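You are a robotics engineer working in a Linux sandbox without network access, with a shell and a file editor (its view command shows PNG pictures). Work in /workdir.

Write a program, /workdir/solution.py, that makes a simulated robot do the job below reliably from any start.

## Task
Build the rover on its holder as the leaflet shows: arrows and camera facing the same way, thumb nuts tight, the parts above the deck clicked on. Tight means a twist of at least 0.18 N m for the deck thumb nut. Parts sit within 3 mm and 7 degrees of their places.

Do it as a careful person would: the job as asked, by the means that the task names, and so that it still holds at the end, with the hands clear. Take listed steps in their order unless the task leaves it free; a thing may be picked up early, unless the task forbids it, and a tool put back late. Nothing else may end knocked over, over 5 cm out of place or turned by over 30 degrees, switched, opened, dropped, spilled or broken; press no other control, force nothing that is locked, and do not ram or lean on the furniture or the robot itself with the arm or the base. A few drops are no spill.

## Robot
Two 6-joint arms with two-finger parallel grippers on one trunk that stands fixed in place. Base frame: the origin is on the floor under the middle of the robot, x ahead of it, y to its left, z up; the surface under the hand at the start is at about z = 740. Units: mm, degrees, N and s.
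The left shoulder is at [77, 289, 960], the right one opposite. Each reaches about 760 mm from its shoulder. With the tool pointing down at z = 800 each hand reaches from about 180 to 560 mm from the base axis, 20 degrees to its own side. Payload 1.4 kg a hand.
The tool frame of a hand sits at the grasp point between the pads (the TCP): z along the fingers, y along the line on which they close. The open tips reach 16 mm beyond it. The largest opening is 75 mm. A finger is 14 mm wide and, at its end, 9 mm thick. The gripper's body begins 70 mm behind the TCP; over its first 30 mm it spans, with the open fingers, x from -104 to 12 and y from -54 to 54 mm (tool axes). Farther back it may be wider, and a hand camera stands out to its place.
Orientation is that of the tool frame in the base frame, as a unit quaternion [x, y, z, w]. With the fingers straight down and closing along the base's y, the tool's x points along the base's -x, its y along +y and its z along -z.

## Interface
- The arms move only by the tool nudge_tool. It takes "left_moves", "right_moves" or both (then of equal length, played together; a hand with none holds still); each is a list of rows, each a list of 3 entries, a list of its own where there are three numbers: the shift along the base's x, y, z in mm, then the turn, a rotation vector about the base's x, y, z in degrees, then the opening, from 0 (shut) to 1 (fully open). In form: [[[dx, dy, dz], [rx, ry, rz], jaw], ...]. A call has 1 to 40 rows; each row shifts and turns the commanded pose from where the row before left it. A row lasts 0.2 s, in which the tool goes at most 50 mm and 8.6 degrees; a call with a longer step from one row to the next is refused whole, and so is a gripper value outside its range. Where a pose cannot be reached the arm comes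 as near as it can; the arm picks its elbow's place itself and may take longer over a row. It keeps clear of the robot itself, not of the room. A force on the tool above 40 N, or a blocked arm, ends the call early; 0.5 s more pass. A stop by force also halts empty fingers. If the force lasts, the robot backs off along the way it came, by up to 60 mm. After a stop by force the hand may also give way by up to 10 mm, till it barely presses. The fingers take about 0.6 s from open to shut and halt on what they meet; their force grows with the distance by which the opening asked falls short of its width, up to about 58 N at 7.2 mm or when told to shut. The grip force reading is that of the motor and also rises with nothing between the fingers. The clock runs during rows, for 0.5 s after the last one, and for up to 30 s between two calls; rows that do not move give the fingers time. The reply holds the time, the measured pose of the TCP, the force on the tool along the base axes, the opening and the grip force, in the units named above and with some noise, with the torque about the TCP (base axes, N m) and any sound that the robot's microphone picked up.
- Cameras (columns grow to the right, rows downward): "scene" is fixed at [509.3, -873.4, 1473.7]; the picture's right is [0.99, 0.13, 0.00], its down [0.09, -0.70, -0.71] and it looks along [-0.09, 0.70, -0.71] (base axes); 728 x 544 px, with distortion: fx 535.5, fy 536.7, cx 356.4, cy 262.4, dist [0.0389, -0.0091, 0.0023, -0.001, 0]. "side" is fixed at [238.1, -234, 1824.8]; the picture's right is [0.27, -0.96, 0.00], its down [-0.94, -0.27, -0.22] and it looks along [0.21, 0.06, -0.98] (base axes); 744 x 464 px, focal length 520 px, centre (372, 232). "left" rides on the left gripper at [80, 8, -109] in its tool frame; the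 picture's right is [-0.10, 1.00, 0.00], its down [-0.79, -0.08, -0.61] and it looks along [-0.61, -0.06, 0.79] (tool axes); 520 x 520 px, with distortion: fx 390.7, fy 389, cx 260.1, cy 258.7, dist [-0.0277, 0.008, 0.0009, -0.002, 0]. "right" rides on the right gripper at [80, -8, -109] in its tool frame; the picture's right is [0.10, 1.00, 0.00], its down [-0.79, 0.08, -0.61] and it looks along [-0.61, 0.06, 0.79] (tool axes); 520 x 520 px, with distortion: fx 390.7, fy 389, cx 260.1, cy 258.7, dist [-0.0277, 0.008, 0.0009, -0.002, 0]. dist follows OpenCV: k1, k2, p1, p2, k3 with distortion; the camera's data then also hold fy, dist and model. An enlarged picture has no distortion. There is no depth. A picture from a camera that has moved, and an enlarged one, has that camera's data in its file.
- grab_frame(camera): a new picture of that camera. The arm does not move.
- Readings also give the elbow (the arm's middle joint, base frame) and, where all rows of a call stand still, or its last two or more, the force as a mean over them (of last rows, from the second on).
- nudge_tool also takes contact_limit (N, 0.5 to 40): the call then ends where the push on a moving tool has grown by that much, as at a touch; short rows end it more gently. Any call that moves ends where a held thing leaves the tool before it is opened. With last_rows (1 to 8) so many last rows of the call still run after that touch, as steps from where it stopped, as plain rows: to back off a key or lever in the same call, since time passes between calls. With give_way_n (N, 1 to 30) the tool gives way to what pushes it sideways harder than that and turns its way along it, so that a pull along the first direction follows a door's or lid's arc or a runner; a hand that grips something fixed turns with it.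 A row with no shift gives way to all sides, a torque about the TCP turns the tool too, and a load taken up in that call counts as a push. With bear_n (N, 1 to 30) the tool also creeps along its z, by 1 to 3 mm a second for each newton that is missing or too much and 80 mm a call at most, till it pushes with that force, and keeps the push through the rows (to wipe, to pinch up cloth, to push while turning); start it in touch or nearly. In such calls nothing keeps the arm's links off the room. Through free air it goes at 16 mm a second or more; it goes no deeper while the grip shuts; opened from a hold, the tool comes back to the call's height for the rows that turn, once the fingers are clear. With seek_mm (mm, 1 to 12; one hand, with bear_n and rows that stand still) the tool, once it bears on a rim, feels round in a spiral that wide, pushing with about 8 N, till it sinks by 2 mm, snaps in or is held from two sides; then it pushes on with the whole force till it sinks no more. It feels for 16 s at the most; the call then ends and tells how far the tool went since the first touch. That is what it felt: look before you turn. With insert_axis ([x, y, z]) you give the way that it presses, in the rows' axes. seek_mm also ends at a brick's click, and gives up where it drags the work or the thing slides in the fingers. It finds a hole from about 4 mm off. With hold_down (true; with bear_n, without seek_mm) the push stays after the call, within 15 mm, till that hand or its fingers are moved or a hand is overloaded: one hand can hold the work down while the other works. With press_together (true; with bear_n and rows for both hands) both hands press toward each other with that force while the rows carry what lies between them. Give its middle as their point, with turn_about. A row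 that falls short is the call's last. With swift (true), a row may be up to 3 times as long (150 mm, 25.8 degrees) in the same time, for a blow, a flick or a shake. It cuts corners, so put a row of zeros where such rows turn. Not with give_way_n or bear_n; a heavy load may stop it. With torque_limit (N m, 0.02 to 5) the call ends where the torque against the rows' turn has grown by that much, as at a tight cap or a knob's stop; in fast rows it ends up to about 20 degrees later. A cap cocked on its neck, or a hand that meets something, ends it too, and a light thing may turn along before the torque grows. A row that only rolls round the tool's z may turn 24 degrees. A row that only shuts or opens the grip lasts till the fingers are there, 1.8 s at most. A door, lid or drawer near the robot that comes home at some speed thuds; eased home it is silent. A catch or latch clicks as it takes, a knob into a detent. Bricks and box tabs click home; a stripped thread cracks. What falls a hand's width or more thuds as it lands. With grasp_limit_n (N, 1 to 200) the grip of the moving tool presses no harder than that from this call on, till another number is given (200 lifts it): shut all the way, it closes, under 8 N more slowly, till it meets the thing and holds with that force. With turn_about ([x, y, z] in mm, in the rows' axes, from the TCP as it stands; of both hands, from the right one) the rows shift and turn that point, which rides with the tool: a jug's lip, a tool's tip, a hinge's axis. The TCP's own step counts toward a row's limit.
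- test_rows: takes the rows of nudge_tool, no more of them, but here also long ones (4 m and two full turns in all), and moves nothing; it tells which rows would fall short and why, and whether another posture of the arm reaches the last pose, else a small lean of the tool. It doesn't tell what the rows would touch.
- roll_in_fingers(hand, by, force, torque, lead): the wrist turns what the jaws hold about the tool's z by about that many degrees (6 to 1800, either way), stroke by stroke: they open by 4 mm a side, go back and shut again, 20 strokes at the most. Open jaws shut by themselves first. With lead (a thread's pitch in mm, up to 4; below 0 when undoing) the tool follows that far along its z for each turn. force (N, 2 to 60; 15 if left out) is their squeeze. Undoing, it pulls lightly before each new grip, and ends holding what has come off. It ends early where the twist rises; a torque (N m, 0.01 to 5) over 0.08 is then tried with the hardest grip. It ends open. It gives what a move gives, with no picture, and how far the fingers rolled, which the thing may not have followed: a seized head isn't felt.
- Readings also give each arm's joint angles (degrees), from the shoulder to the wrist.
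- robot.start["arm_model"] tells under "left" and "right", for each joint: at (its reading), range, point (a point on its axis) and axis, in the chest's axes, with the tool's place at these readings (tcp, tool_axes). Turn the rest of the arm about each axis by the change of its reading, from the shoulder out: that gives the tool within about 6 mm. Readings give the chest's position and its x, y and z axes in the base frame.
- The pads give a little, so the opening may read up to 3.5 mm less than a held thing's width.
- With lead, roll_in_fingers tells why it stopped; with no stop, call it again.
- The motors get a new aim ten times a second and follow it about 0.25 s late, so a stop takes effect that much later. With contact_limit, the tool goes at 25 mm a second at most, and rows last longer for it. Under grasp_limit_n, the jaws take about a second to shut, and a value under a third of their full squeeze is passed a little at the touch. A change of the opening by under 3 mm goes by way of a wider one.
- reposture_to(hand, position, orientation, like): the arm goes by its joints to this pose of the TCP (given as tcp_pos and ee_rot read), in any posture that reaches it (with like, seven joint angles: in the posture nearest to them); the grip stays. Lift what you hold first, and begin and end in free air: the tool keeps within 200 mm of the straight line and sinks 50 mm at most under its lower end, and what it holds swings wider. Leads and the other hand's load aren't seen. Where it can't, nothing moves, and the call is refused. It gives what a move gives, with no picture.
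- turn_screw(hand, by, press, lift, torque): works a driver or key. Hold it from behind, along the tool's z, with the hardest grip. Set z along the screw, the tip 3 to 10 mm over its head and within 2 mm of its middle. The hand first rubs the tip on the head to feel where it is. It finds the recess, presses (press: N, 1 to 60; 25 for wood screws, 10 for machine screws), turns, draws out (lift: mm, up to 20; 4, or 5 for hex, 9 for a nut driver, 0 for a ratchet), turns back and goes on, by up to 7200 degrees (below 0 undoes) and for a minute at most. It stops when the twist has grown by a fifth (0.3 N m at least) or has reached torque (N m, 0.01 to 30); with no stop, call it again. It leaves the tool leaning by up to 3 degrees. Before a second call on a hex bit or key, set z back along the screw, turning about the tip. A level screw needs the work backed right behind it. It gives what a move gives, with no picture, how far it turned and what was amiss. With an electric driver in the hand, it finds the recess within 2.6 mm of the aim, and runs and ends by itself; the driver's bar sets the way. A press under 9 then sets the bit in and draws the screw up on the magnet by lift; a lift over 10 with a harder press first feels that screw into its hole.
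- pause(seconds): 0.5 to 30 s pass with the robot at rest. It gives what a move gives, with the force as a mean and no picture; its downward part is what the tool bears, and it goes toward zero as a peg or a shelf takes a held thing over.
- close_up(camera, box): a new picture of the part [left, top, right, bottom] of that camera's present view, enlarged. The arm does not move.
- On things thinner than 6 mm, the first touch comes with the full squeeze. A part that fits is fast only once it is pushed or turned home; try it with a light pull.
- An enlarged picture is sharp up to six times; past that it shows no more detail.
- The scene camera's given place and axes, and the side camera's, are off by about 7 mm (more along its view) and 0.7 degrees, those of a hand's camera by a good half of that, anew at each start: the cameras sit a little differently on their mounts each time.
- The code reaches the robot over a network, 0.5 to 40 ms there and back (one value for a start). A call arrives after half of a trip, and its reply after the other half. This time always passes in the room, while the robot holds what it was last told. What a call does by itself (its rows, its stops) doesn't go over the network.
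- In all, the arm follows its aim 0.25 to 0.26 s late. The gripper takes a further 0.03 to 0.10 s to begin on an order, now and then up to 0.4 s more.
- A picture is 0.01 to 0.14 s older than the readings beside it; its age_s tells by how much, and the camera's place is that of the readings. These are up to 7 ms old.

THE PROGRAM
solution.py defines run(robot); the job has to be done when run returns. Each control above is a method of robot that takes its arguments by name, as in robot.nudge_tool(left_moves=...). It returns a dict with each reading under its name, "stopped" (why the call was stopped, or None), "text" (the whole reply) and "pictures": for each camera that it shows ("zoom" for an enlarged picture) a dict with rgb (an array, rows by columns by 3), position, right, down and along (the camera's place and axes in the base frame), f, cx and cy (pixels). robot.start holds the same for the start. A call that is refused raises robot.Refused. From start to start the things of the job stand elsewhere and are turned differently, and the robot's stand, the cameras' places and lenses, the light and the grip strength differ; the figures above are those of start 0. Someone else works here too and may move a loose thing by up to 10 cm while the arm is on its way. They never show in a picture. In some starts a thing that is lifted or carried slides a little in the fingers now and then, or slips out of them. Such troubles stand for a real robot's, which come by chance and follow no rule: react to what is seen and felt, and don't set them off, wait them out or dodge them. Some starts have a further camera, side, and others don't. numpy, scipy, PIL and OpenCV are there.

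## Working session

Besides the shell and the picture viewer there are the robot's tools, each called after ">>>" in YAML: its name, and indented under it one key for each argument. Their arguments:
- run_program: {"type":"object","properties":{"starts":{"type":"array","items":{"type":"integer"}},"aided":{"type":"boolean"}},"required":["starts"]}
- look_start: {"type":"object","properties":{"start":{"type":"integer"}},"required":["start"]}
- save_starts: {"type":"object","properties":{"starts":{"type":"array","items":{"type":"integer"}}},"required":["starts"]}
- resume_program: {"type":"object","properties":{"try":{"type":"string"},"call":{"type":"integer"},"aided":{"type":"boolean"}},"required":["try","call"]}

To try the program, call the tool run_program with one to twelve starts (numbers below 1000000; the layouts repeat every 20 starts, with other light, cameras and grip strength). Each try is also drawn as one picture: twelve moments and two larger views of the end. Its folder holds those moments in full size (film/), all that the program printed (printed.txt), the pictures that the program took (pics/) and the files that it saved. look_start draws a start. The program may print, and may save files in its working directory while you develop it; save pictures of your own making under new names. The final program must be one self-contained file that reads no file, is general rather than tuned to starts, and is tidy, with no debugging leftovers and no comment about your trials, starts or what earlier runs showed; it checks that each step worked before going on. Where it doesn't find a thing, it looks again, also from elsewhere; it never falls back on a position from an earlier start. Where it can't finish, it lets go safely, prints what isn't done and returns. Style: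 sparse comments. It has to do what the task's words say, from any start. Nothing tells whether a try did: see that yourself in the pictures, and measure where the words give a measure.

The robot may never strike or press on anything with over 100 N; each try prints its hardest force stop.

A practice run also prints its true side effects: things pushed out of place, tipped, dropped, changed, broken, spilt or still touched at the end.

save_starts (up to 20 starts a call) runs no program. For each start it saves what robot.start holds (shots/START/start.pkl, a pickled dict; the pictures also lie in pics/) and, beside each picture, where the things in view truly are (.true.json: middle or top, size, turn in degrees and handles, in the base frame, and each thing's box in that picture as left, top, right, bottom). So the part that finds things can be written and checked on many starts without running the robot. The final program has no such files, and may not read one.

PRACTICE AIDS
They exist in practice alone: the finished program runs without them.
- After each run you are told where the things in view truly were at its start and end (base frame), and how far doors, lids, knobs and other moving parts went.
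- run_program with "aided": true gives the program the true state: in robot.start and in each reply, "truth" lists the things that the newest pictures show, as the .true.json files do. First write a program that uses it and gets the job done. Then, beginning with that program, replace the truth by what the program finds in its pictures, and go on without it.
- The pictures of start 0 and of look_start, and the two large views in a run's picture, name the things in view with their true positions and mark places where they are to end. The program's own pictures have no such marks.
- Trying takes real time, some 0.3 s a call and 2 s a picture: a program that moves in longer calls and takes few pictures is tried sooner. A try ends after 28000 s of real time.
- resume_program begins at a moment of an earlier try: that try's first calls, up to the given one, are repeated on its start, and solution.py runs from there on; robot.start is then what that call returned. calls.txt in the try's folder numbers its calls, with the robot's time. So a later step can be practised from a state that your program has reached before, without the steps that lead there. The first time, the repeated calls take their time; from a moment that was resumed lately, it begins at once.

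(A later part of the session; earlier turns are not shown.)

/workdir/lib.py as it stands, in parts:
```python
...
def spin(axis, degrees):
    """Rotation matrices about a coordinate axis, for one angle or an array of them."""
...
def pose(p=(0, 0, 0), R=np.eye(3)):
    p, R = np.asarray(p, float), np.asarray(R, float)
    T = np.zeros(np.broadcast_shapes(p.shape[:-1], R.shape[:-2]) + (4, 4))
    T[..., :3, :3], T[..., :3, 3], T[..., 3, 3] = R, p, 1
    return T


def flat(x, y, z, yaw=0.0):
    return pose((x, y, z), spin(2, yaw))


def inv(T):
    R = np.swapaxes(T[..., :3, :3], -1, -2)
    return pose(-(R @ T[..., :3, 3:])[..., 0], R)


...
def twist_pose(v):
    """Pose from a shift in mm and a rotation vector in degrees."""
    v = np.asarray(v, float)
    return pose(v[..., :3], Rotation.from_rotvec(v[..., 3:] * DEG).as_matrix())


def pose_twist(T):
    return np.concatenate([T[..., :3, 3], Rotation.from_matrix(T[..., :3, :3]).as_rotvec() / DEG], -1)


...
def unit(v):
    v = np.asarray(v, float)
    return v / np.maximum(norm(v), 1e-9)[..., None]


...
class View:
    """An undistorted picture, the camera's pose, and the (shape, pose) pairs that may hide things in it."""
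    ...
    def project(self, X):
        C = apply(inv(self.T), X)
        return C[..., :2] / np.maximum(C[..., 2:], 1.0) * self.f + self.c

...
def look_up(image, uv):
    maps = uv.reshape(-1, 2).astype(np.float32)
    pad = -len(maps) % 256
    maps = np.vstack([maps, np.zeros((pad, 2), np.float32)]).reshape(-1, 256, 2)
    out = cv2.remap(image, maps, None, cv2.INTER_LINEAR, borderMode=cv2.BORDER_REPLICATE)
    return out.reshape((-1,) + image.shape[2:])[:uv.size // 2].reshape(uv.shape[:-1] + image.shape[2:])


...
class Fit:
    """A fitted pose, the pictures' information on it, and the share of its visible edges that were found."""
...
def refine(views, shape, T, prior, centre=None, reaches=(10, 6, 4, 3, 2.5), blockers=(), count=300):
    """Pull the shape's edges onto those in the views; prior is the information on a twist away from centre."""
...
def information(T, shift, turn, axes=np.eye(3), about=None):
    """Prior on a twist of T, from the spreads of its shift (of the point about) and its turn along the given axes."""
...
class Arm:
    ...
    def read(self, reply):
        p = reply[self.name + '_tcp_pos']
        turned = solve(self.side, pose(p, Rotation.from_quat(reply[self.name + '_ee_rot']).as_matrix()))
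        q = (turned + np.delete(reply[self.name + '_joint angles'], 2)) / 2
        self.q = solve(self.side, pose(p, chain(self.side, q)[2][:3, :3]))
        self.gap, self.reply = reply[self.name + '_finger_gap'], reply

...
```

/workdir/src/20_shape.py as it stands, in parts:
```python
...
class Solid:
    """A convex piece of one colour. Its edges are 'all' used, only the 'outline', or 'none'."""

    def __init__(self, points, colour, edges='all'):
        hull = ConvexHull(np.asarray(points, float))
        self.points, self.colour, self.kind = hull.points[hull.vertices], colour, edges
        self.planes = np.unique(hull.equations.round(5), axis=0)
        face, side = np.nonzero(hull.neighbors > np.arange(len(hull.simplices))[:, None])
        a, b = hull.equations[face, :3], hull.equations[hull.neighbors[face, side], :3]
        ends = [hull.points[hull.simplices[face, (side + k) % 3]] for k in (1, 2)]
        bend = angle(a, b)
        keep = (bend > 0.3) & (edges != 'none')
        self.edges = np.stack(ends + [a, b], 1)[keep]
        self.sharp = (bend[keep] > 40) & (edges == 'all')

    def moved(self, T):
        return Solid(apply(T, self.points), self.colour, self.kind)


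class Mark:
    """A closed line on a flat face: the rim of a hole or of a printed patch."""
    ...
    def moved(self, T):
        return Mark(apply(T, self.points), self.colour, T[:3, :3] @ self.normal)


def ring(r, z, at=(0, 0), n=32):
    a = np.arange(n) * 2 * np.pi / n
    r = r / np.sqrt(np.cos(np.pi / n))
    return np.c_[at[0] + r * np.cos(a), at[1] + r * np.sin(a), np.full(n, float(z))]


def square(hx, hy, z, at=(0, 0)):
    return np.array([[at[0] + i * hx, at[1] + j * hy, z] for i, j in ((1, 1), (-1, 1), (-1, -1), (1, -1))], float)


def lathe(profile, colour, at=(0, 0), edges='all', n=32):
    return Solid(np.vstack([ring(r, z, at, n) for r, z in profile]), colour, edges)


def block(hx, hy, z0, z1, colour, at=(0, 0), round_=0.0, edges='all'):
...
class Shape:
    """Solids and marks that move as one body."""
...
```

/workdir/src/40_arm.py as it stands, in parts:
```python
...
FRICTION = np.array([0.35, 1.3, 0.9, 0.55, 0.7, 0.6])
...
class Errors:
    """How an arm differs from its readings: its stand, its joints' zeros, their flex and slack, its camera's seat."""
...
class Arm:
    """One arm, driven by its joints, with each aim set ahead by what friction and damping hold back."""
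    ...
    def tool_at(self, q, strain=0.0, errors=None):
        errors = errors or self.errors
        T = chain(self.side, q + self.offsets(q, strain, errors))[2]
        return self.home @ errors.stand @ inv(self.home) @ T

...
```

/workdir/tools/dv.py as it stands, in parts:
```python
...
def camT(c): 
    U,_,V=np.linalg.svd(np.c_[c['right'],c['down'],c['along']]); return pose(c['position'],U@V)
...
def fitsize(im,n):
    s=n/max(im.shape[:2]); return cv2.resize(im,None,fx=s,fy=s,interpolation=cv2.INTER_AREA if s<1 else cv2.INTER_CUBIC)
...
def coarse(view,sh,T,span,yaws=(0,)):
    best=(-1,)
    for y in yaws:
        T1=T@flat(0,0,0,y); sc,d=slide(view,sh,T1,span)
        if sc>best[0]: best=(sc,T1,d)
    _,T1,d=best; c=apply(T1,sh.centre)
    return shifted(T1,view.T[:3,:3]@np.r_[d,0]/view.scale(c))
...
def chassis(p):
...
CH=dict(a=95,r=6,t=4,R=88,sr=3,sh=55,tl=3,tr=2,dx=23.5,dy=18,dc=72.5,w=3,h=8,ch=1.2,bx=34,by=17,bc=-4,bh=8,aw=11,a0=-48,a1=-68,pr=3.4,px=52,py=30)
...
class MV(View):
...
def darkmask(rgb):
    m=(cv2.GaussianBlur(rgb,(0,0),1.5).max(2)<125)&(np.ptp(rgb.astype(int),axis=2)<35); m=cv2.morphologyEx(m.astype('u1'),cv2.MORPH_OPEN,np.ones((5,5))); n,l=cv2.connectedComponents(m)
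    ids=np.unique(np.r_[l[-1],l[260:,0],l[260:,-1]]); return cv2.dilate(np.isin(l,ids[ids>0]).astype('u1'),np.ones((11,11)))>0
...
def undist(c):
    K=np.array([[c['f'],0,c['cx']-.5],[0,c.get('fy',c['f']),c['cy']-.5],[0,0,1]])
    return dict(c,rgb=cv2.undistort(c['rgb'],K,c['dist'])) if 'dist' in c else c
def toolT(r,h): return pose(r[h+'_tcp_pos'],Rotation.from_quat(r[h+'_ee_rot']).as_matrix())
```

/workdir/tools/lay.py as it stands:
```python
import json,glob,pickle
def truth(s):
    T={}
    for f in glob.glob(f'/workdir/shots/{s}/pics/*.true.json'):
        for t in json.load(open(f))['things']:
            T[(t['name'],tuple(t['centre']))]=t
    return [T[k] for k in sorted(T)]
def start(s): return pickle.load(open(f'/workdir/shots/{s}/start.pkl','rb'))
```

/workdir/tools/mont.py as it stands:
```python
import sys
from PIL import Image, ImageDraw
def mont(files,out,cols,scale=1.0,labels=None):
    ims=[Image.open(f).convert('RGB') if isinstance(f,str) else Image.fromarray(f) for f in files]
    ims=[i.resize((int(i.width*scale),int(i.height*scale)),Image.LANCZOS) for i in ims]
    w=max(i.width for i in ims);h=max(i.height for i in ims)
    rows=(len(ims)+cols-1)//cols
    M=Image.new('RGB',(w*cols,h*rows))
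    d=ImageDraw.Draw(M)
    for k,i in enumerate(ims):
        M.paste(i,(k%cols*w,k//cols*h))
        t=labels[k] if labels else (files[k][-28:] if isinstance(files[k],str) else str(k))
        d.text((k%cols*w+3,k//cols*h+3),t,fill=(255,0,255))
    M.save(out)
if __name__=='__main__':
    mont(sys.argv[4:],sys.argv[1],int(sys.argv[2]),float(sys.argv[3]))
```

```bash
cd /workdir; ls -lt --time-style=full-iso runs/014*/log.pkl runs/014*/solution.py
```

```text
-rw-r--r-- 1 agent agent 56830433 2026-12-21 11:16:41.111781718 +0000 runs/014_start1/log.pkl
-rw-r--r-- 1 agent agent 19484365 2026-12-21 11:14:07.551776673 +0000 runs/014_start8/log.pkl
-rw-r--r-- 1 agent agent     2494 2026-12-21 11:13:11.713633209 +0000 runs/014_start14/solution.py
-rw-r--r-- 1 agent agent     2494 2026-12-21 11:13:11.600279873 +0000 runs/014_start1/solution.py
-rw-r--r-- 1 agent agent     2494 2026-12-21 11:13:10.487881471 +0000 runs/014_start3/solution.py
-rw-r--r-- 1 agent agent     2494 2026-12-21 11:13:03.804396691 +0000 runs/014_start8/solution.py
```

```bash
cd /workdir
cat >> src/40_arm.py <<'E'

    def calibrate(self, sightings, seat):
        """Fit the errors to sightings (q, strain, a thing's pose from the camera, its true pose) and to a Fit of the seat."""
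        q, strain, seen, true = (np.array(column) for column in zip(*sightings))
        root = np.linalg.cholesky(seat.info + 1e-6 * np.eye(6)).T

        def misfit(values):
            errors = Errors(values)
            off = pose_twist(inv(true) @ self.tool_at(q, strain, errors) @ self.mount @ errors.seat @ seen)
            return np.r_[(off / [0.5, 0.5, 0.6, 0.25, 0.25, 0.15]).ravel(), (values - Errors.USUAL) / Errors.SPREAD,
                         root @ pose_twist(inv(seat.T) @ inv(self.mount @ errors.seat))]

        result = least_squares(misfit, self.errors.values, x_scale=Errors.SPREAD, loss='soft_l1', f_scale=2.0, max_nfev=12)
        self.errors = Errors(result.x)
        return result.fun[:6 * len(q)].reshape(-1, 6)
E
cat >> tools/dv.py <<'E'
def fakearm(p):
    a=Arm.__new__(Arm); a.name=p['arm']; a.side=1 if a.name=='right' else -1; a.home=pose([60,-300*a.side,960]); a.errors=Errors(); a.mount=p['mount']; return a
def strain_of(p): return np.clip((p['aim']-p['q']-p['sag'])/FRICTION,-1,1)
def camof(a,p): return a.tool_at(p['q'],strain_of(p))@a.mount@a.errors.seat
E
cat > /tmp/d.py <<'E'
from dv import *
import time
sh=chassis(CH); out={}
for run,T0 in(('014_start1',flat(454,-130,768,-90)),('014_start8',flat(454,-230,768,-90))):
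    L=pickle.load(open(f'runs/{run}/log.pkl','rb'))
    for h in('left','right'):
        P=[p for p in L if p['arm']==h and p['tag']=='chassis']; a=fakearm(P[0]); S=[]; no=Fit(inv(a.mount),np.zeros((6,6)),0,0)
        for k,p in enumerate(P):
            v=MV(p,camof(a,p)); v.mask=darkmask(p['rgb'])
            T=coarse(v,sh,T0,80,(-6,-3,0,3,6))
            f=refine([v],sh,T,information(T,10,3),reaches=(14,10,8,6,4,3,2.5))
            if f.found>.65: S.append((p['q'],strain_of(p),inv(v.T)@f.T,T0)); t=time.time(); r=a.calibrate(S,no)
            print(round(f.found,2),pose_twist(inv(T0)@f.T),end=' | ' if k%2==0 else '\n')
        print('\n',run,h,'rms',np.sqrt((r**2).mean(0)),round(time.time()-t,2)); print(a.errors.values.reshape(5,6)); out[run,h]=a.errors.values,S
pickle.dump(out,open('/tmp/cal2.pkl','wb'))
E
./py /tmp/d.py
```

```text
0.79 [  1.59 -11.07 -16.28  -1.07   1.25  -3.37] | 0.81 [-3.19 -0.54 -0.41 -0.43  0.22  0.03]
0.75 [ 1.33 -2.82  0.75 -0.05  0.09 -0.01] | 0.87 [ 1.11 -1.03 -1.45 -0.09  0.36 -0.03]
0.77 [ 1.47  1.06  0.71  0.31 -0.2  -0.18] | 0.78 [-1.99  0.47 -1.58 -0.03  0.11 -0.03]
0.87 [-0.23 -1.81  0.41 -0.67  0.06 -0.17] | 0.82 [ 0.49  0.24  0.77 -0.26  0.01  0.02]
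0.92 [ 0.43 -1.6  -0.47 -0.08 -0.16 -0.18] | 
 014_start1 left rms [0.58 0.86 0.64 0.45 0.63 0.44] 0.4
[[-0.7   1.56  0.04  0.52  0.04 -0.1 ]
 [ 0.   -0.41 -0.61  0.43  0.62  3.32]
 [ 0.    0.02  0.1   0.02  0.78 -0.  ]
 [-0.18 -0.1  -0.06 -0.07 -0.06 -0.09]
 [ 0.85 -0.85 -3.98  0.4  -0.08 -0.2 ]]
0.76 [-8.57 -0.29 -2.25  1.29  2.77 -0.98] | 0.85 [ 0.63 -1.51 -1.39 -0.63 -0.23  0.11]
0.7 [-1.4   0.11  2.03  0.52  0.22 -0.05] | 0.9 [ 2.01  0.38  0.76  0.25  0.16 -0.18]
0.72 [ 0.22 -1.26  0.01  0.02 -0.43 -0.02] | 0.81 [-0.6   0.54 -0.14 -0.02  0.19 -0.14]
0.69 [ 0.07  0.33 -0.76 -0.05 -0.01  0.06] | 0.83 [ 0.78  0.14  0.41  0.22 -0.3   0.05]
0.87 [ 1.25  0.94  1.49  0.23 -0.48 -0.14] | 
 014_start1 right rms [0.73 0.42 0.57 0.29 0.54 0.29] 0.39
[[14.35  2.12  2.11 -0.68  0.46  0.33]
 [ 0.   -1.05  0.11  2.96  1.44 -0.74]
 [-0.    0.04  0.07  0.7   0.92  0.  ]
 [-0.16 -0.12 -0.07 -0.15 -0.06 -0.1 ]
 [ 0.74  0.04  3.16 -0.02 -0.09 -0.13]]
0.73 [-17.19  -7.9  -21.43  -2.38   3.67  -2.44] | 0.78 [-3.32 -1.71 -2.23 -1.41  0.44 -0.31]
0.78 [ 0.54 -1.25 -0.32  0.07  0.09 -0.13] | 0.77 [ 1.05  0.47  1.06  0.18 -0.09 -0.02]
0.78 [-0.02  0.34  0.42 -0.06 -0.03 -0.01] | 0.79 [ 0.15  0.37  0.81  0.08 -0.06  0.01]
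0.78 [-0.27  0.46  0.26  0.02 -0.06  0.02] | 0.79 [ 0.29 -0.24  0.05  0.05  0.07 -0.07]
0.78 [-0.29 -0.16  0.1  -0.05 -0.04 -0.03] | 
 014_start8 left rms [0.28 0.36 0.29 0.25 0.17 0.21] 0.36
[[-7.89  0.54 -2.63  0.08 -0.45 -0.16]
 [ 0.   -0.59 -0.35 -2.43  0.77  2.73]
 [-0.    0.06  0.09  0.66  0.22 -0.  ]
 [-0.14 -0.06 -0.07 -0.03 -0.12 -0.09]
 [-1.43 -1.28  0.38 -0.31 -0.18 -0.16]]
0.76 [-10.96  -6.23  -7.03  -1.57   1.05   3.  ] | 0.82 [ 7.18  1.21 -0.37 -0.04 -0.46 -0.19]
0.88 [ 0.07 -2.67 -1.79 -0.45  0.02  0.2 ] | 0.77 [-1.24  1.31  0.62  0.1  -0.03  0.07]
0.83 [-0.05 -2.94 -1.24 -0.51  0.45 -0.17] | 0.87 [ 0.86 -1.14  0.2  -0.16 -0.21  0.1 ]
0.81 [ 0.51  0.72 -0.18  0.21 -0.05 -0.05] | 0.88 [ 0.98  0.43  0.05  0.19 -0.54 -0.12]
0.71 [-0.53  0.92 -0.69  0.1  -0.09  0.02] | 
 014_start8 right rms [0.5  0.8  0.47 0.51 0.56 0.53] 0.41
[[-0.67 -1.34  0.46  0.05  0.02  0.45]
 [ 0.   -1.11 -0.04 -0.44  1.29  3.22]
 [-0.    0.06  0.07  0.75  0.6   0.  ]
 [-0.15 -0.06 -0.03 -0.09 -0.04 -0.1 ]
 [-0.38 -5.04 -1.86  0.2   0.01  0.13]]
```

```bash
cd /workdir; cat > /tmp/e.py <<'E'
from dv import *
cal=pickle.load(open('/tmp/cal2.pkl','rb')); D=[]; seats=[]
def contour(p):
    g=cv2.GaussianBlur(p['rgb'].astype('f4'),(0,0),.6).mean(2); m=darkmask(p['rgb']); m=cv2.erode(m.astype('u1'),np.ones((9,9)))
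    c=np.vstack([x[:,0] for x in cv2.findContours(m,cv2.RETR_EXTERNAL,cv2.CHAIN_APPROX_NONE)[0]]).astype(float)
    c=c[(c[:,1]<372)&(c[:,0]>5)&(c[:,0]<514)]
    ms=cv2.GaussianBlur(m.astype('f4'),(0,0),2); n=-unit(np.c_[look_up(cv2.Sobel(ms,5,1,0),c),look_up(cv2.Sobel(ms,5,0,1),c)])
    s=np.arange(-5,4.01,.25); pr=look_up(g,c[:,None]+s[:,None]*n[:,None]); lo,hi=pr[:,:3].mean(1),pr[:,-3:].mean(1)
    t=((pr-lo[:,None])/(hi-lo+1e-6)[:,None]).clip(0,1); off=s[-1]+.125-t.sum(1)*.25
    k=(hi-lo>70)&(lo<110); c=(c+off[:,None]*n)[k]
    return np.vstack([c[c[:,1]<250],c[c[:,1]>=250][::3]])
for run in('014_start1','014_start8'):
    L=pickle.load(open(f'runs/{run}/log.pkl','rb'))
    for h in('left','right'):
        seats.append((cal[run,h][0][24:],[.8,.8,.8,.1,.1,.3]))
        D+=[(len(seats)-1,p,p['mount'],p['gap'],contour(p)) for p in L if p['arm']==h and p['tag']=='fing']
for run in('006_start1','006_start14'):
    L=pickle.load(open(f'runs/{run}/log.pkl','rb'))['pics']; seats.append((np.zeros(6),[3,3,3,.3,.3,.3]))
    D+=[(len(seats)-1,p,inv(toolT(p['r'],'left'))@camT(p),p['r']['left_finger_gap'],contour(p)) for p in L[68:72]]
par=dict(xf0=6,xf1=6,xf3=6,x0=-5,x1=-29,x2=-53,x3=-79,t0=1.5,t1=6.5,t2=15.7,t3=23,z1=-10,z2=-31,z3=-52,i0=0,i1=0,i2=0,i3=0,u0=1.5)
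keys=list(par)
def levels(p,gap,s):
    xf=[p['xf0'],p['xf1'],(p['xf1']+p['xf3'])/2,p['xf3']]; u=[p['u0'],3,5,8]
    return np.array([[[x,s*(gap/2+y),z] for x,y in((xf[i],0),(xf[i],p[f't{i}']),(p[f'x{i}'],p[f'i{i}']),(p[f'x{i}'],u[i]))] for i,z in enumerate((16,p['z1'],p['z2'],p['z3']))])
def res(x,raw=False):
    p=dict(zip(keys,x)); S=x[len(keys):].reshape(-1,6); R=[]
    for k,pic,mt,gap,c in D:
        v=View(pic,mt@twist_pose(S[k])); d=np.full(len(c),99.)
        for s in(-1,1):
            uv=v.project(levels(p,gap,s).reshape(-1,3))
            for i in range(3):
                P=uv[4*i:4*i+8]; H=P[cv2.convexHull(P.astype('f4'),returnPoints=False)[:,0]]; n=unit((np.roll(H,-1,0)-H)[:,::-1]*[1,-1]); n*=np.sign(np.sum(n*(H-H.mean(0)),1))[:,None]
                d=np.minimum(d,(c@n.T-np.sum(n*H,1)).max(1))
        R.append(d)
    if raw: return R
    return np.r_[np.concatenate(R)*.5,np.ravel([(S[k]-m)/s for k,(m,s) in enumerate(seats)])*.5,(x[:len(keys)]-list(par.values()))/[5 if k[0] not in'iu' else .5 for k in keys]]
x0=np.r_[list(par.values()),np.ravel([m for m,s in seats])]
s=least_squares(res,x0,loss='soft_l1',f_scale=2,max_nfev=15); s=least_squares(res,s.x,loss='cauchy',f_scale=.5,max_nfev=25)
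p=dict(zip(keys,s.x.round(2))); print({k:float(v) for k,v in p.items()}); print(np.c_[s.x[len(keys):].reshape(-1,6),[m for m,_ in seats]]); print([round(float(np.median(np.abs(r))),2) for r in res(s.x,1)])
ims=[]
for k,pic,mt,gap,c in D[0:3:2]+D[9:10]:
    v=View(pic,mt@twist_pose(s.x[len(keys):].reshape(-1,6)[k])); im=cv2.resize((255*(pic['rgb']/255.)**.6).astype('u1'),None,fx=2,fy=2,interpolation=cv2.INTER_CUBIC)
    for sg in(-1,1):
        uv=(v.project(levels(p,gap,sg).reshape(-1,3))+.5)*2-.5
        for i in range(3): cv2.polylines(im,[cv2.convexHull(uv[4*i:4*i+8].round().astype('i4'))],True,(255,0,255))
    ims.append(im[380:860])
mont(ims,'v/a.png',1,1)
E
./py /tmp/e.py
```

```text
{'xf0': 5.89, 'xf1': 6.2, 'xf3': 6.36, 'x0': -8.64, 'x1': -33.66, 'x2': -35.38, 'x3': -51.07, 't0': 2.78, 't1': 8.53, 't2': 9.32, 't3': 26.69, 'z1': -16.0, 'z2': -15.53, 'z3': -57.95, 'i0': 0.28, 'i1': 0.99, 'i2': 1.35, 'i3': 1.44, 'u0': 1.5}
[[ 1.38 -0.95 -5.23  0.3  -0.23 -0.24  0.85 -0.85 -3.98  0.4  -0.08 -0.2 ]
 [ 0.57  2.43  0.03 -0.   -0.08  0.04  0.74  0.04  3.16 -0.02 -0.09 -0.13]
 [-1.09 -2.35  2.44 -0.28 -0.05 -0.1  -1.43 -1.28  0.38 -0.31 -0.18 -0.16]
 [-0.33 -3.54 -4.07  0.25  0.03  0.05 -0.38 -5.04 -1.86  0.2   0.01  0.13]
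 [ 1.03 -1.14 -4.47  0.5  -0.23 -0.37  0.    0.    0.    0.    0.    0.  ]
 [-2.03  0.18 -4.22  0.12  0.15 -0.21  0.    0.    0.    0.    0.    0.  ]]
[0.38, 1.61, 0.63, 0.2, 0.32, 0.23, 0.29, 0.3, 0.24, 0.35, 0.22, 0.25, 0.37, 0.22, 0.25, 0.22, 0.59, 0.31, 0.24, 0.17]
```

View /workdir/v/a.png

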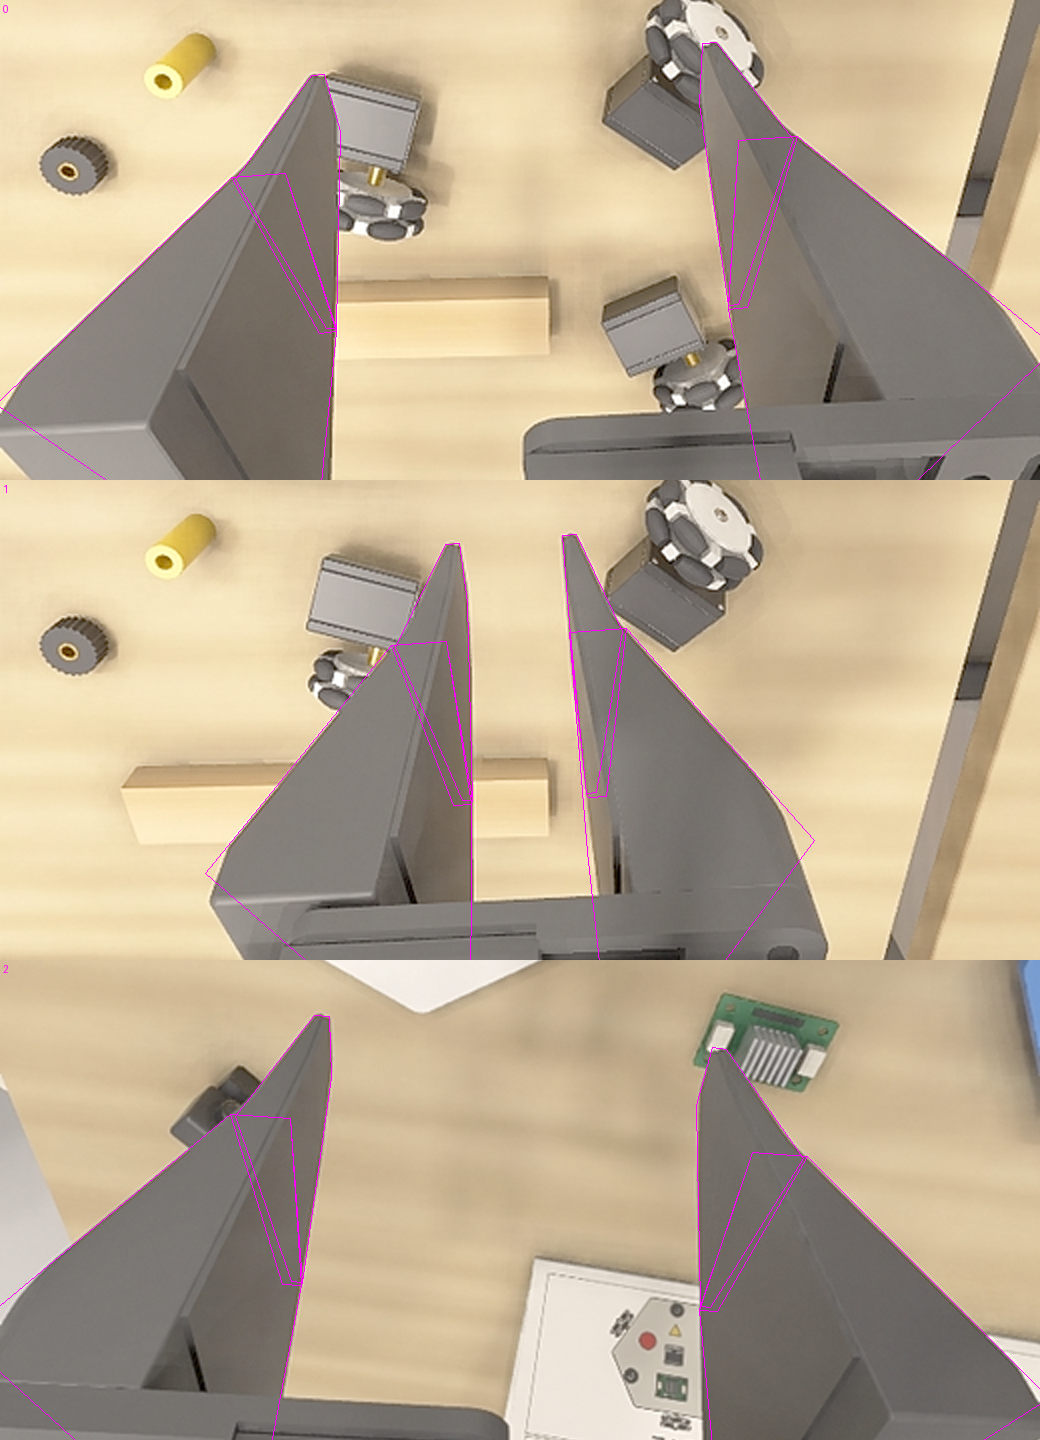

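```bash
cd /workdir; ./py -c "
from dv import *
L=pickle.load(open('runs/014_start1/log.pkl','rb'))
I=[i for i,p in enumerate(L) if p['tag'] in('wheel drive','camera mast','driver board','mast camera','stop button')]
mont([fitsize((255*(L[i]['rgb']/255.)**.75).astype('u1'),310) for i in I],'v/a.png',6,1,[str(i) for i in I])
print([(i,p['tag']) for i,p in enumerate(L) if i%5==0])
"
```

```text
[(0, 'chassis'), (5, 'chassis'), (10, 'battery pack'), (15, 'deck spacer'), (20, 'deck thumb nut'), (25, 'wheel drive'), (30, 'wheel drive'), (35, 'fing'), (40, 'chassis'), (45, 'chassis'), (50, 'camera mast'), (55, 'driver board'), (60, 'rover deck'), (65, 'stop button')]
```

View /workdir/v/a.png

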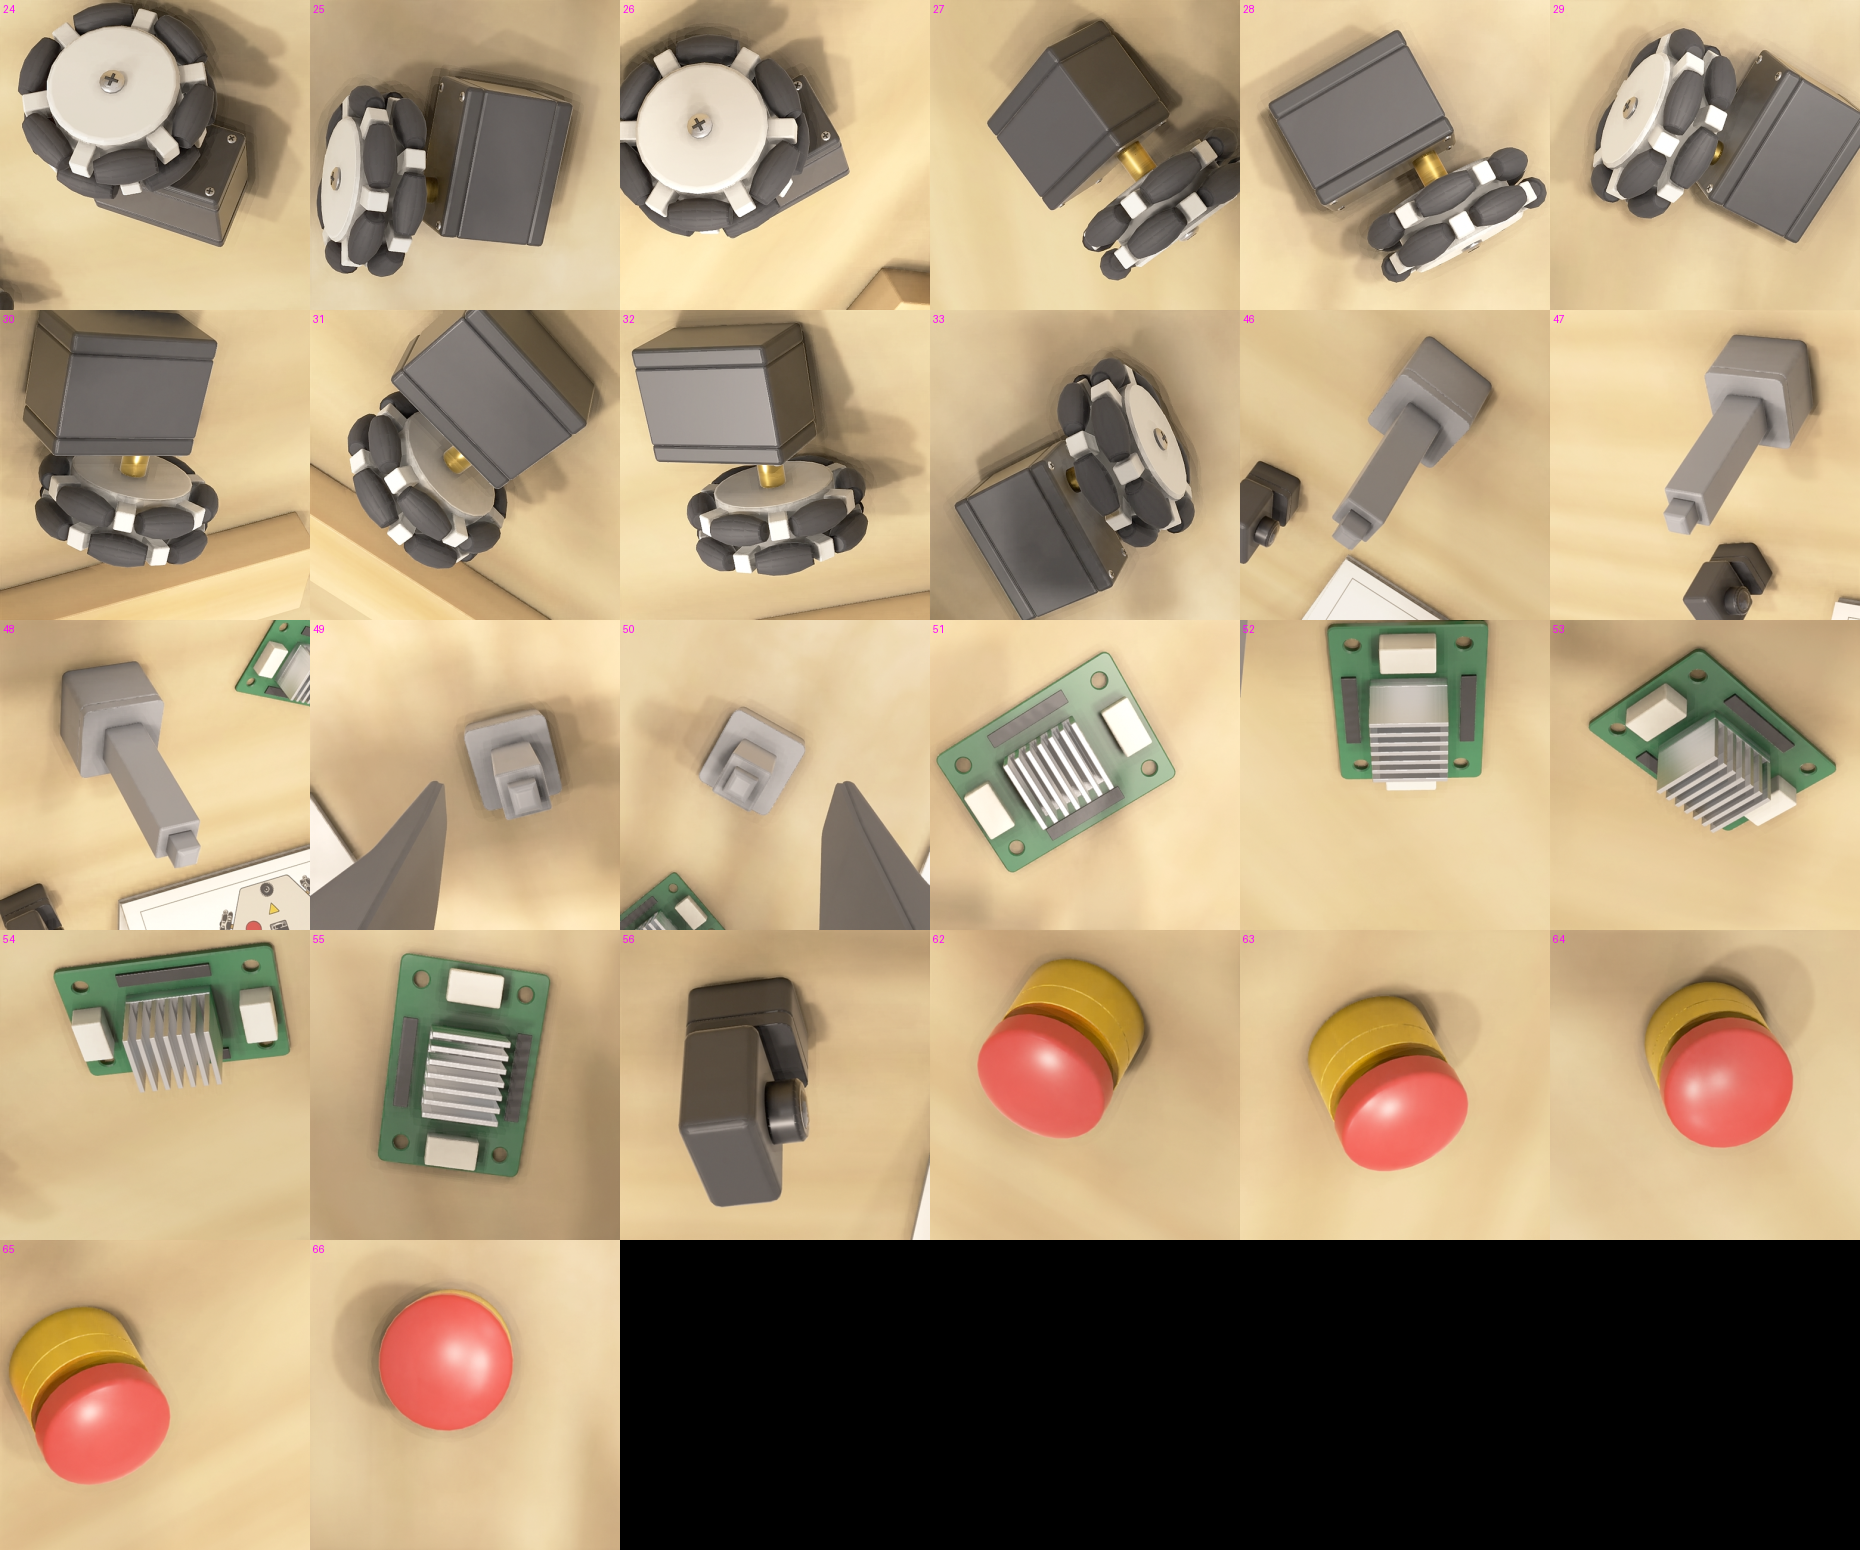

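```bash
cd /workdir; sed -i "s/^par=dict(xf0.*/par=dict(xf=6,x0=-8,x1=-35,t0=2.7,t1=8.8,t2=26.7,z1=-16,i0=0.3,i1=1.2,i2=2)/" /tmp/e.py; python3 - <<'E'
s=open('/tmp/e.py').read()
a=s.index("    xf=[p"); b=s.index("def res")
s=s[:a]+"    p=dict(p,x2=-80)\n    return np.array([[[x,s*(gap/2+y),z] for x,y in((p['xf'],0),(p['xf'],p[f't{i}']),(p[f'x{i}'],p[f'i{i}']),(p[f'x{i}'],[2.5,4,10][i]))] for i,z in enumerate((16,p['z1'],-58))])\n"+s[b:]
s=s.replace("range(3)","range(2)")
open('/tmp/e.py','w').write(s)
E
./py /tmp/e.py
python3 - <<'E'
s=open('/workdir/src/20_shape.py').read()
s=s.replace("""Its edges are 'all' used, only the 'outline', or 'none'.""","""Its edges are 'all' used, only the 'outline', that of its 'walls', or 'none'.""")
s=s.replace("keep = (bend > 0.3) & (edges != 'none')","level = np.maximum(np.abs(a[:, 2]), np.abs(b[:, 2])) > 0.9999\n        keep = (bend > 0.3) & (edges != 'none') & ~(level & (edges == 'walls'))")
open('/workdir/src/20_shape.py','w').write(s)
E
cat > /tmp/models.py <<'E'
from dv import *
def hand(gap):
    L=[]
    for s in(-1,1):
        lv=[[[x,s*(gap/2+y),z+(x>0)*(z>0)*.3] for x,y in((6,0),(6,t),(b,i),(b,u))] for z,b,t,i,u in((15.8,-8.4,2.75,.3,2.5),(-16,-35,8.9,1.2,4),(-58,-80,26.7,2.5,10))]
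        L+=[Solid(lv[i]+lv[i+1],'black','walls') for i in range(2)]
    L.append(block(57,max(54,gap/2+27),-100,-55,'black',(-47,0),edges='none'))
    return Shape(L)
Y=pose(R=spin(0,-90))  # z -> +y
def battery(p): return Shape([block(p['x'],p['y'],0,24,'green',round_=p['r']),Mark(square(p['lx'],p['ly'],24.05),'white')])
def spacer(p): return Shape([lathe([(p['r'],0),(p['r'],p['h'])],'yellow'),Mark(ring(p['i'],p['h']),'dark')])
def nut(p): return Shape([lathe([(p['r'],0),(p['r'],p['h'])],'black',edges='outline'),Mark(ring(p['o'],p['h']+.05),'brass'),Mark(ring(p['i'],p['h']+.05),'dark')])
def button(p): return Shape([lathe([(p['r'],0),(p['r'],p['h'])],'yellow'),lathe([(p['c']-1,p['z0']),(p['c'],p['z0']+1),(p['c'],p['z1']),(p['c']*.85,p['z2']),(p['c']*.5,(p['z2']+2*p['z3'])/3),(1,p['z3'])],'red',edges='outline')])
def mast(p): return Shape([block(p['b'],p['b'],0,p['bh'],'grey',round_=p['r']),block(p['c'],p['c'],p['bh']-1,p['ch'],'grey',round_=p['r2']),Solid(np.vstack([square(p['p'],p['p'],p['ch']),square(p['p'],p['p'],p['ph']),square(p['pt'],p['pt'],p['h'])]),'grey')])
def board(p): return Shape([block(p['x'],p['y'],0,p['t'],'green'),block(p['hx'],p['hy'],p['t'],p['hh'],'steel')]+[block(p['cx'],p['cy'],p['t'],p['chh'],'white',(s*p['cc'],0)) for s in(-1,1)]+[Mark(ring(p['hr'],p['t'],(i*22,j*14),16),'dark') for i in(-1,1) for j in(-1,1)]+[block(p['kx'],p['ky'],p['t'],p['kh'],'black',(0,s*p['kc'])) for s in(-1,1)])
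def drive(p):
    ax=lambda y:pose((p['ax'],y,p['az']))@Y
    L=[block(p['x'],p['y'],0,p['h'],'black',round_=p['r']),lathe([(p['sr'],p['y']),(p['sr'],p['w0'])],'brass',n=12,edges='walls').moved(ax(0)),lathe([(p['hr'],p['w0']),(p['hr'],p['w1'])],'white',n=24).moved(ax(0))]
    rl=lathe([(p['re'],-p['rl']),(p['rm']*.93+p['re']*.07,-p['rl']*.35),(p['rm']*.93+p['re']*.07,p['rl']*.35),(p['re'],p['rl'])],'black',n=10,edges='outline').moved(pose((p['R'],0,0),spin(0,90)))
    for k in range(12): L.append(rl.moved(ax(p['y0'] if k%2 else p['y1'])@flat(0,0,0,30*k+p['ph'])))
    return Shape(L)
def camera(p): return Shape([block(p['bx'],p['by'],0,p['bh'],'black',round_=p['r']),block(p['x'],p['y'],p['z0'],p['h'],'black',(0,p['yc']),round_=p['r']),lathe([(p['lr'],-p['ly']),(p['lr'],p['yc']-p['y'])],'black',n=20).moved(pose((0,0,p['lz']))@Y)])
PAR={'battery pack':(battery,dict(x=33,y=16,r=1.5,lx=26,ly=11)),'deck spacer':(spacer,dict(r=8,h=40,i=3.6)),'deck thumb nut':(nut,dict(r=13.7,h=14.5,o=4.6,i=3)),
'stop button':(button,dict(r=15,h=17,c=15.5,z0=20,z1=26,z2=28.5,z3=31)),'camera mast':(mast,dict(b=17,bh=27,r=2,c=8,ch=85,r2=1,p=4.5,ph=93,pt=3.3,h=95)),
'driver board':(board,dict(x=28,y=20,t=1.6,hx=10,hy=9,hh=18,cx=3.5,cy=6.5,chh=8,cc=22,hr=2.2,kx=11,ky=2,kh=3,kc=15)),
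'wheel drive':(drive,dict(x=22.5,y=17.5,h=25,r=1,ax=-11,az=12.5,sr=3.5,w0=26,w1=45,hr=18,re=2.8,rm=4.7,rl=9,R=23,y0=31,y1=40,ph=0)),
'mast camera':(camera,dict(bx=13,by=13,bh=17,r=2,x=17,y=8,yc=3,z0=17,h=46,lr=7,ly=13,lz=32))}
E
cat > /tmp/f.py <<'E'
exec(open('/tmp/models.py').read())
cal=pickle.load(open('/tmp/cal2.pkl','rb')); L=pickle.load(open('runs/014_start1/log.pkl','rb')); A={}
for h in('left','right'):
    P=[p for p in L if p['arm']==h and p['tag']=='fing']; a=fakearm(P[0]); T=inv(a.mount); info=0
    for n,p in enumerate(P):
        v=View(p,np.eye(4)); sh=hand(p['gap'])
        T1=coarse(v,sh,inv(a.mount),20)
        f=refine([v],sh,T1,information(T1,4,.5,about=a.mount[:3,3]),inv(a.mount)); print(h,p['gap'],round(f.found,2),pose_twist(inv(a.mount)@inv(f.T)))
        if n==0: seat=f
    r=a.calibrate(cal['014_start1',h][1],seat); print(np.sqrt((r**2).mean(0)),a.errors.values[24:]); A[h]=a
V=[(p['tag'],View(p,camof(A[p['arm']],p),[(hand(p['gap']),A[p['arm']].tool_at(p['q'],strain_of(p)))]),p.get('truth')) for p in L]
pickle.dump(V,open('/tmp/V.pkl','wb'))
E
./py /tmp/f.py
```

```text
{'xf': 4.93, 'x0': -9.18, 'x1': -30.27, 't0': 2.75, 't1': 7.6, 't2': 27.09, 'z1': -10.72, 'i0': 0.21, 'i1': 0.73, 'i2': 5.35}
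[[ 1.67 -0.26 -4.11  0.31 -0.31 -0.26  0.85 -0.85 -3.98  0.4  -0.08 -0.2 ]
 [ 0.39  3.23  0.95  0.03 -0.05  0.07  0.74  0.04  3.16 -0.02 -0.09 -0.13]
 [-0.93 -1.57  3.29 -0.26 -0.08 -0.11 -1.43 -1.28  0.38 -0.31 -0.18 -0.16]
 [-0.54 -2.79 -3.2   0.25  0.07  0.06 -0.38 -5.04 -1.86  0.2   0.01  0.13]
 [ 1.22 -0.42 -3.57  0.5  -0.26 -0.39  0.    0.    0.    0.    0.    0.  ]
 [-1.84  0.94 -3.31  0.13  0.12 -0.21  0.    0.    0.    0.    0.    0.  ]]
[0.32, 1.56, 0.64, 0.16, 0.33, 0.18, 0.24, 0.26, 0.23, 0.36, 0.22, 0.21, 0.35, 0.21, 0.23, 0.17, 0.61, 0.28, 0.18, 0.16]
left 75.2 0.97 [ 1.17  0.36 -4.67  0.81 -0.13 -0.22]
left 45.1 0.91 [ 0.79 -0.15 -5.45  0.41  0.02 -0.3 ]
left 20.5 0.94 [ 1.39  0.32 -7.85  0.61 -0.25 -0.24]
[1.28 1.6  0.7  0.52 0.89 0.62] [ 0.99 -0.75 -4.22  0.36 -0.05 -0.22]
right 74.9 0.99 [ 0.63  3.91  0.47  0.64 -0.12  0.03]
right 45.2 0.97 [ 0.58  4.06 -1.07  0.54 -0.11  0.02]
right 19.9 0.97 [ 0.6   3.91 -2.19  0.25 -0.13 -0.04]
[1.25 0.76 1.05 0.73 1.57 0.68] [ 0.47  2.9   0.61  0.12 -0.09 -0.07]
```

```bash
cd /workdir; sed -i 's/in((6,0),(6,t),(b,i),(b,u))\] for z,b,t,i,u in((15.8,-8.4,2.75,.3,2.5),(-16,-35,8.9,1.2,4),(-58,-80,26.7,2.5,10))/in((4.93,0),(4.93,t),(b,i),(b,u))] for z,b,t,i,u in((15.85,-9.18,2.75,.2,2.5),(-10.7,-30.3,7.6,.73,4),(-58,-80,27.1,5.35,10))/' /tmp/models.py; cat > /tmp/g.py <<'E'
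exec(open('/tmp/models.py').read())
from lay import *
R=[]
for s in list(range(20))+[20,23,30,50]:
    S=start(s)
    for h in('left','right'):
        p=undist(S['pictures'][h]); mt=inv(toolT(S,h))@camT(p); v=View(p,mt); sh=hand(S[h+'_finger_gap'])
        f=refine([v],sh,coarse(v,sh,np.eye(4),24),information(np.eye(4),4,.3,about=mt[:3,3]),np.eye(4))
        if f.found>.8: R.append(np.r_[pose_twist(f.T),mt[:3,3],f.found])
R=np.array(R); print(len(R),R.mean(0),R.std(0),sep='\n')
E
./py /tmp/g.py
```

```text
48
[   1.89    0.46   -1.62   -0.11   -0.22    0.04   80.14   -0.06 -109.18    0.98]
[3.52 2.6  4.03 0.2  0.18 0.14 0.44 7.82 0.75 0.02]
```

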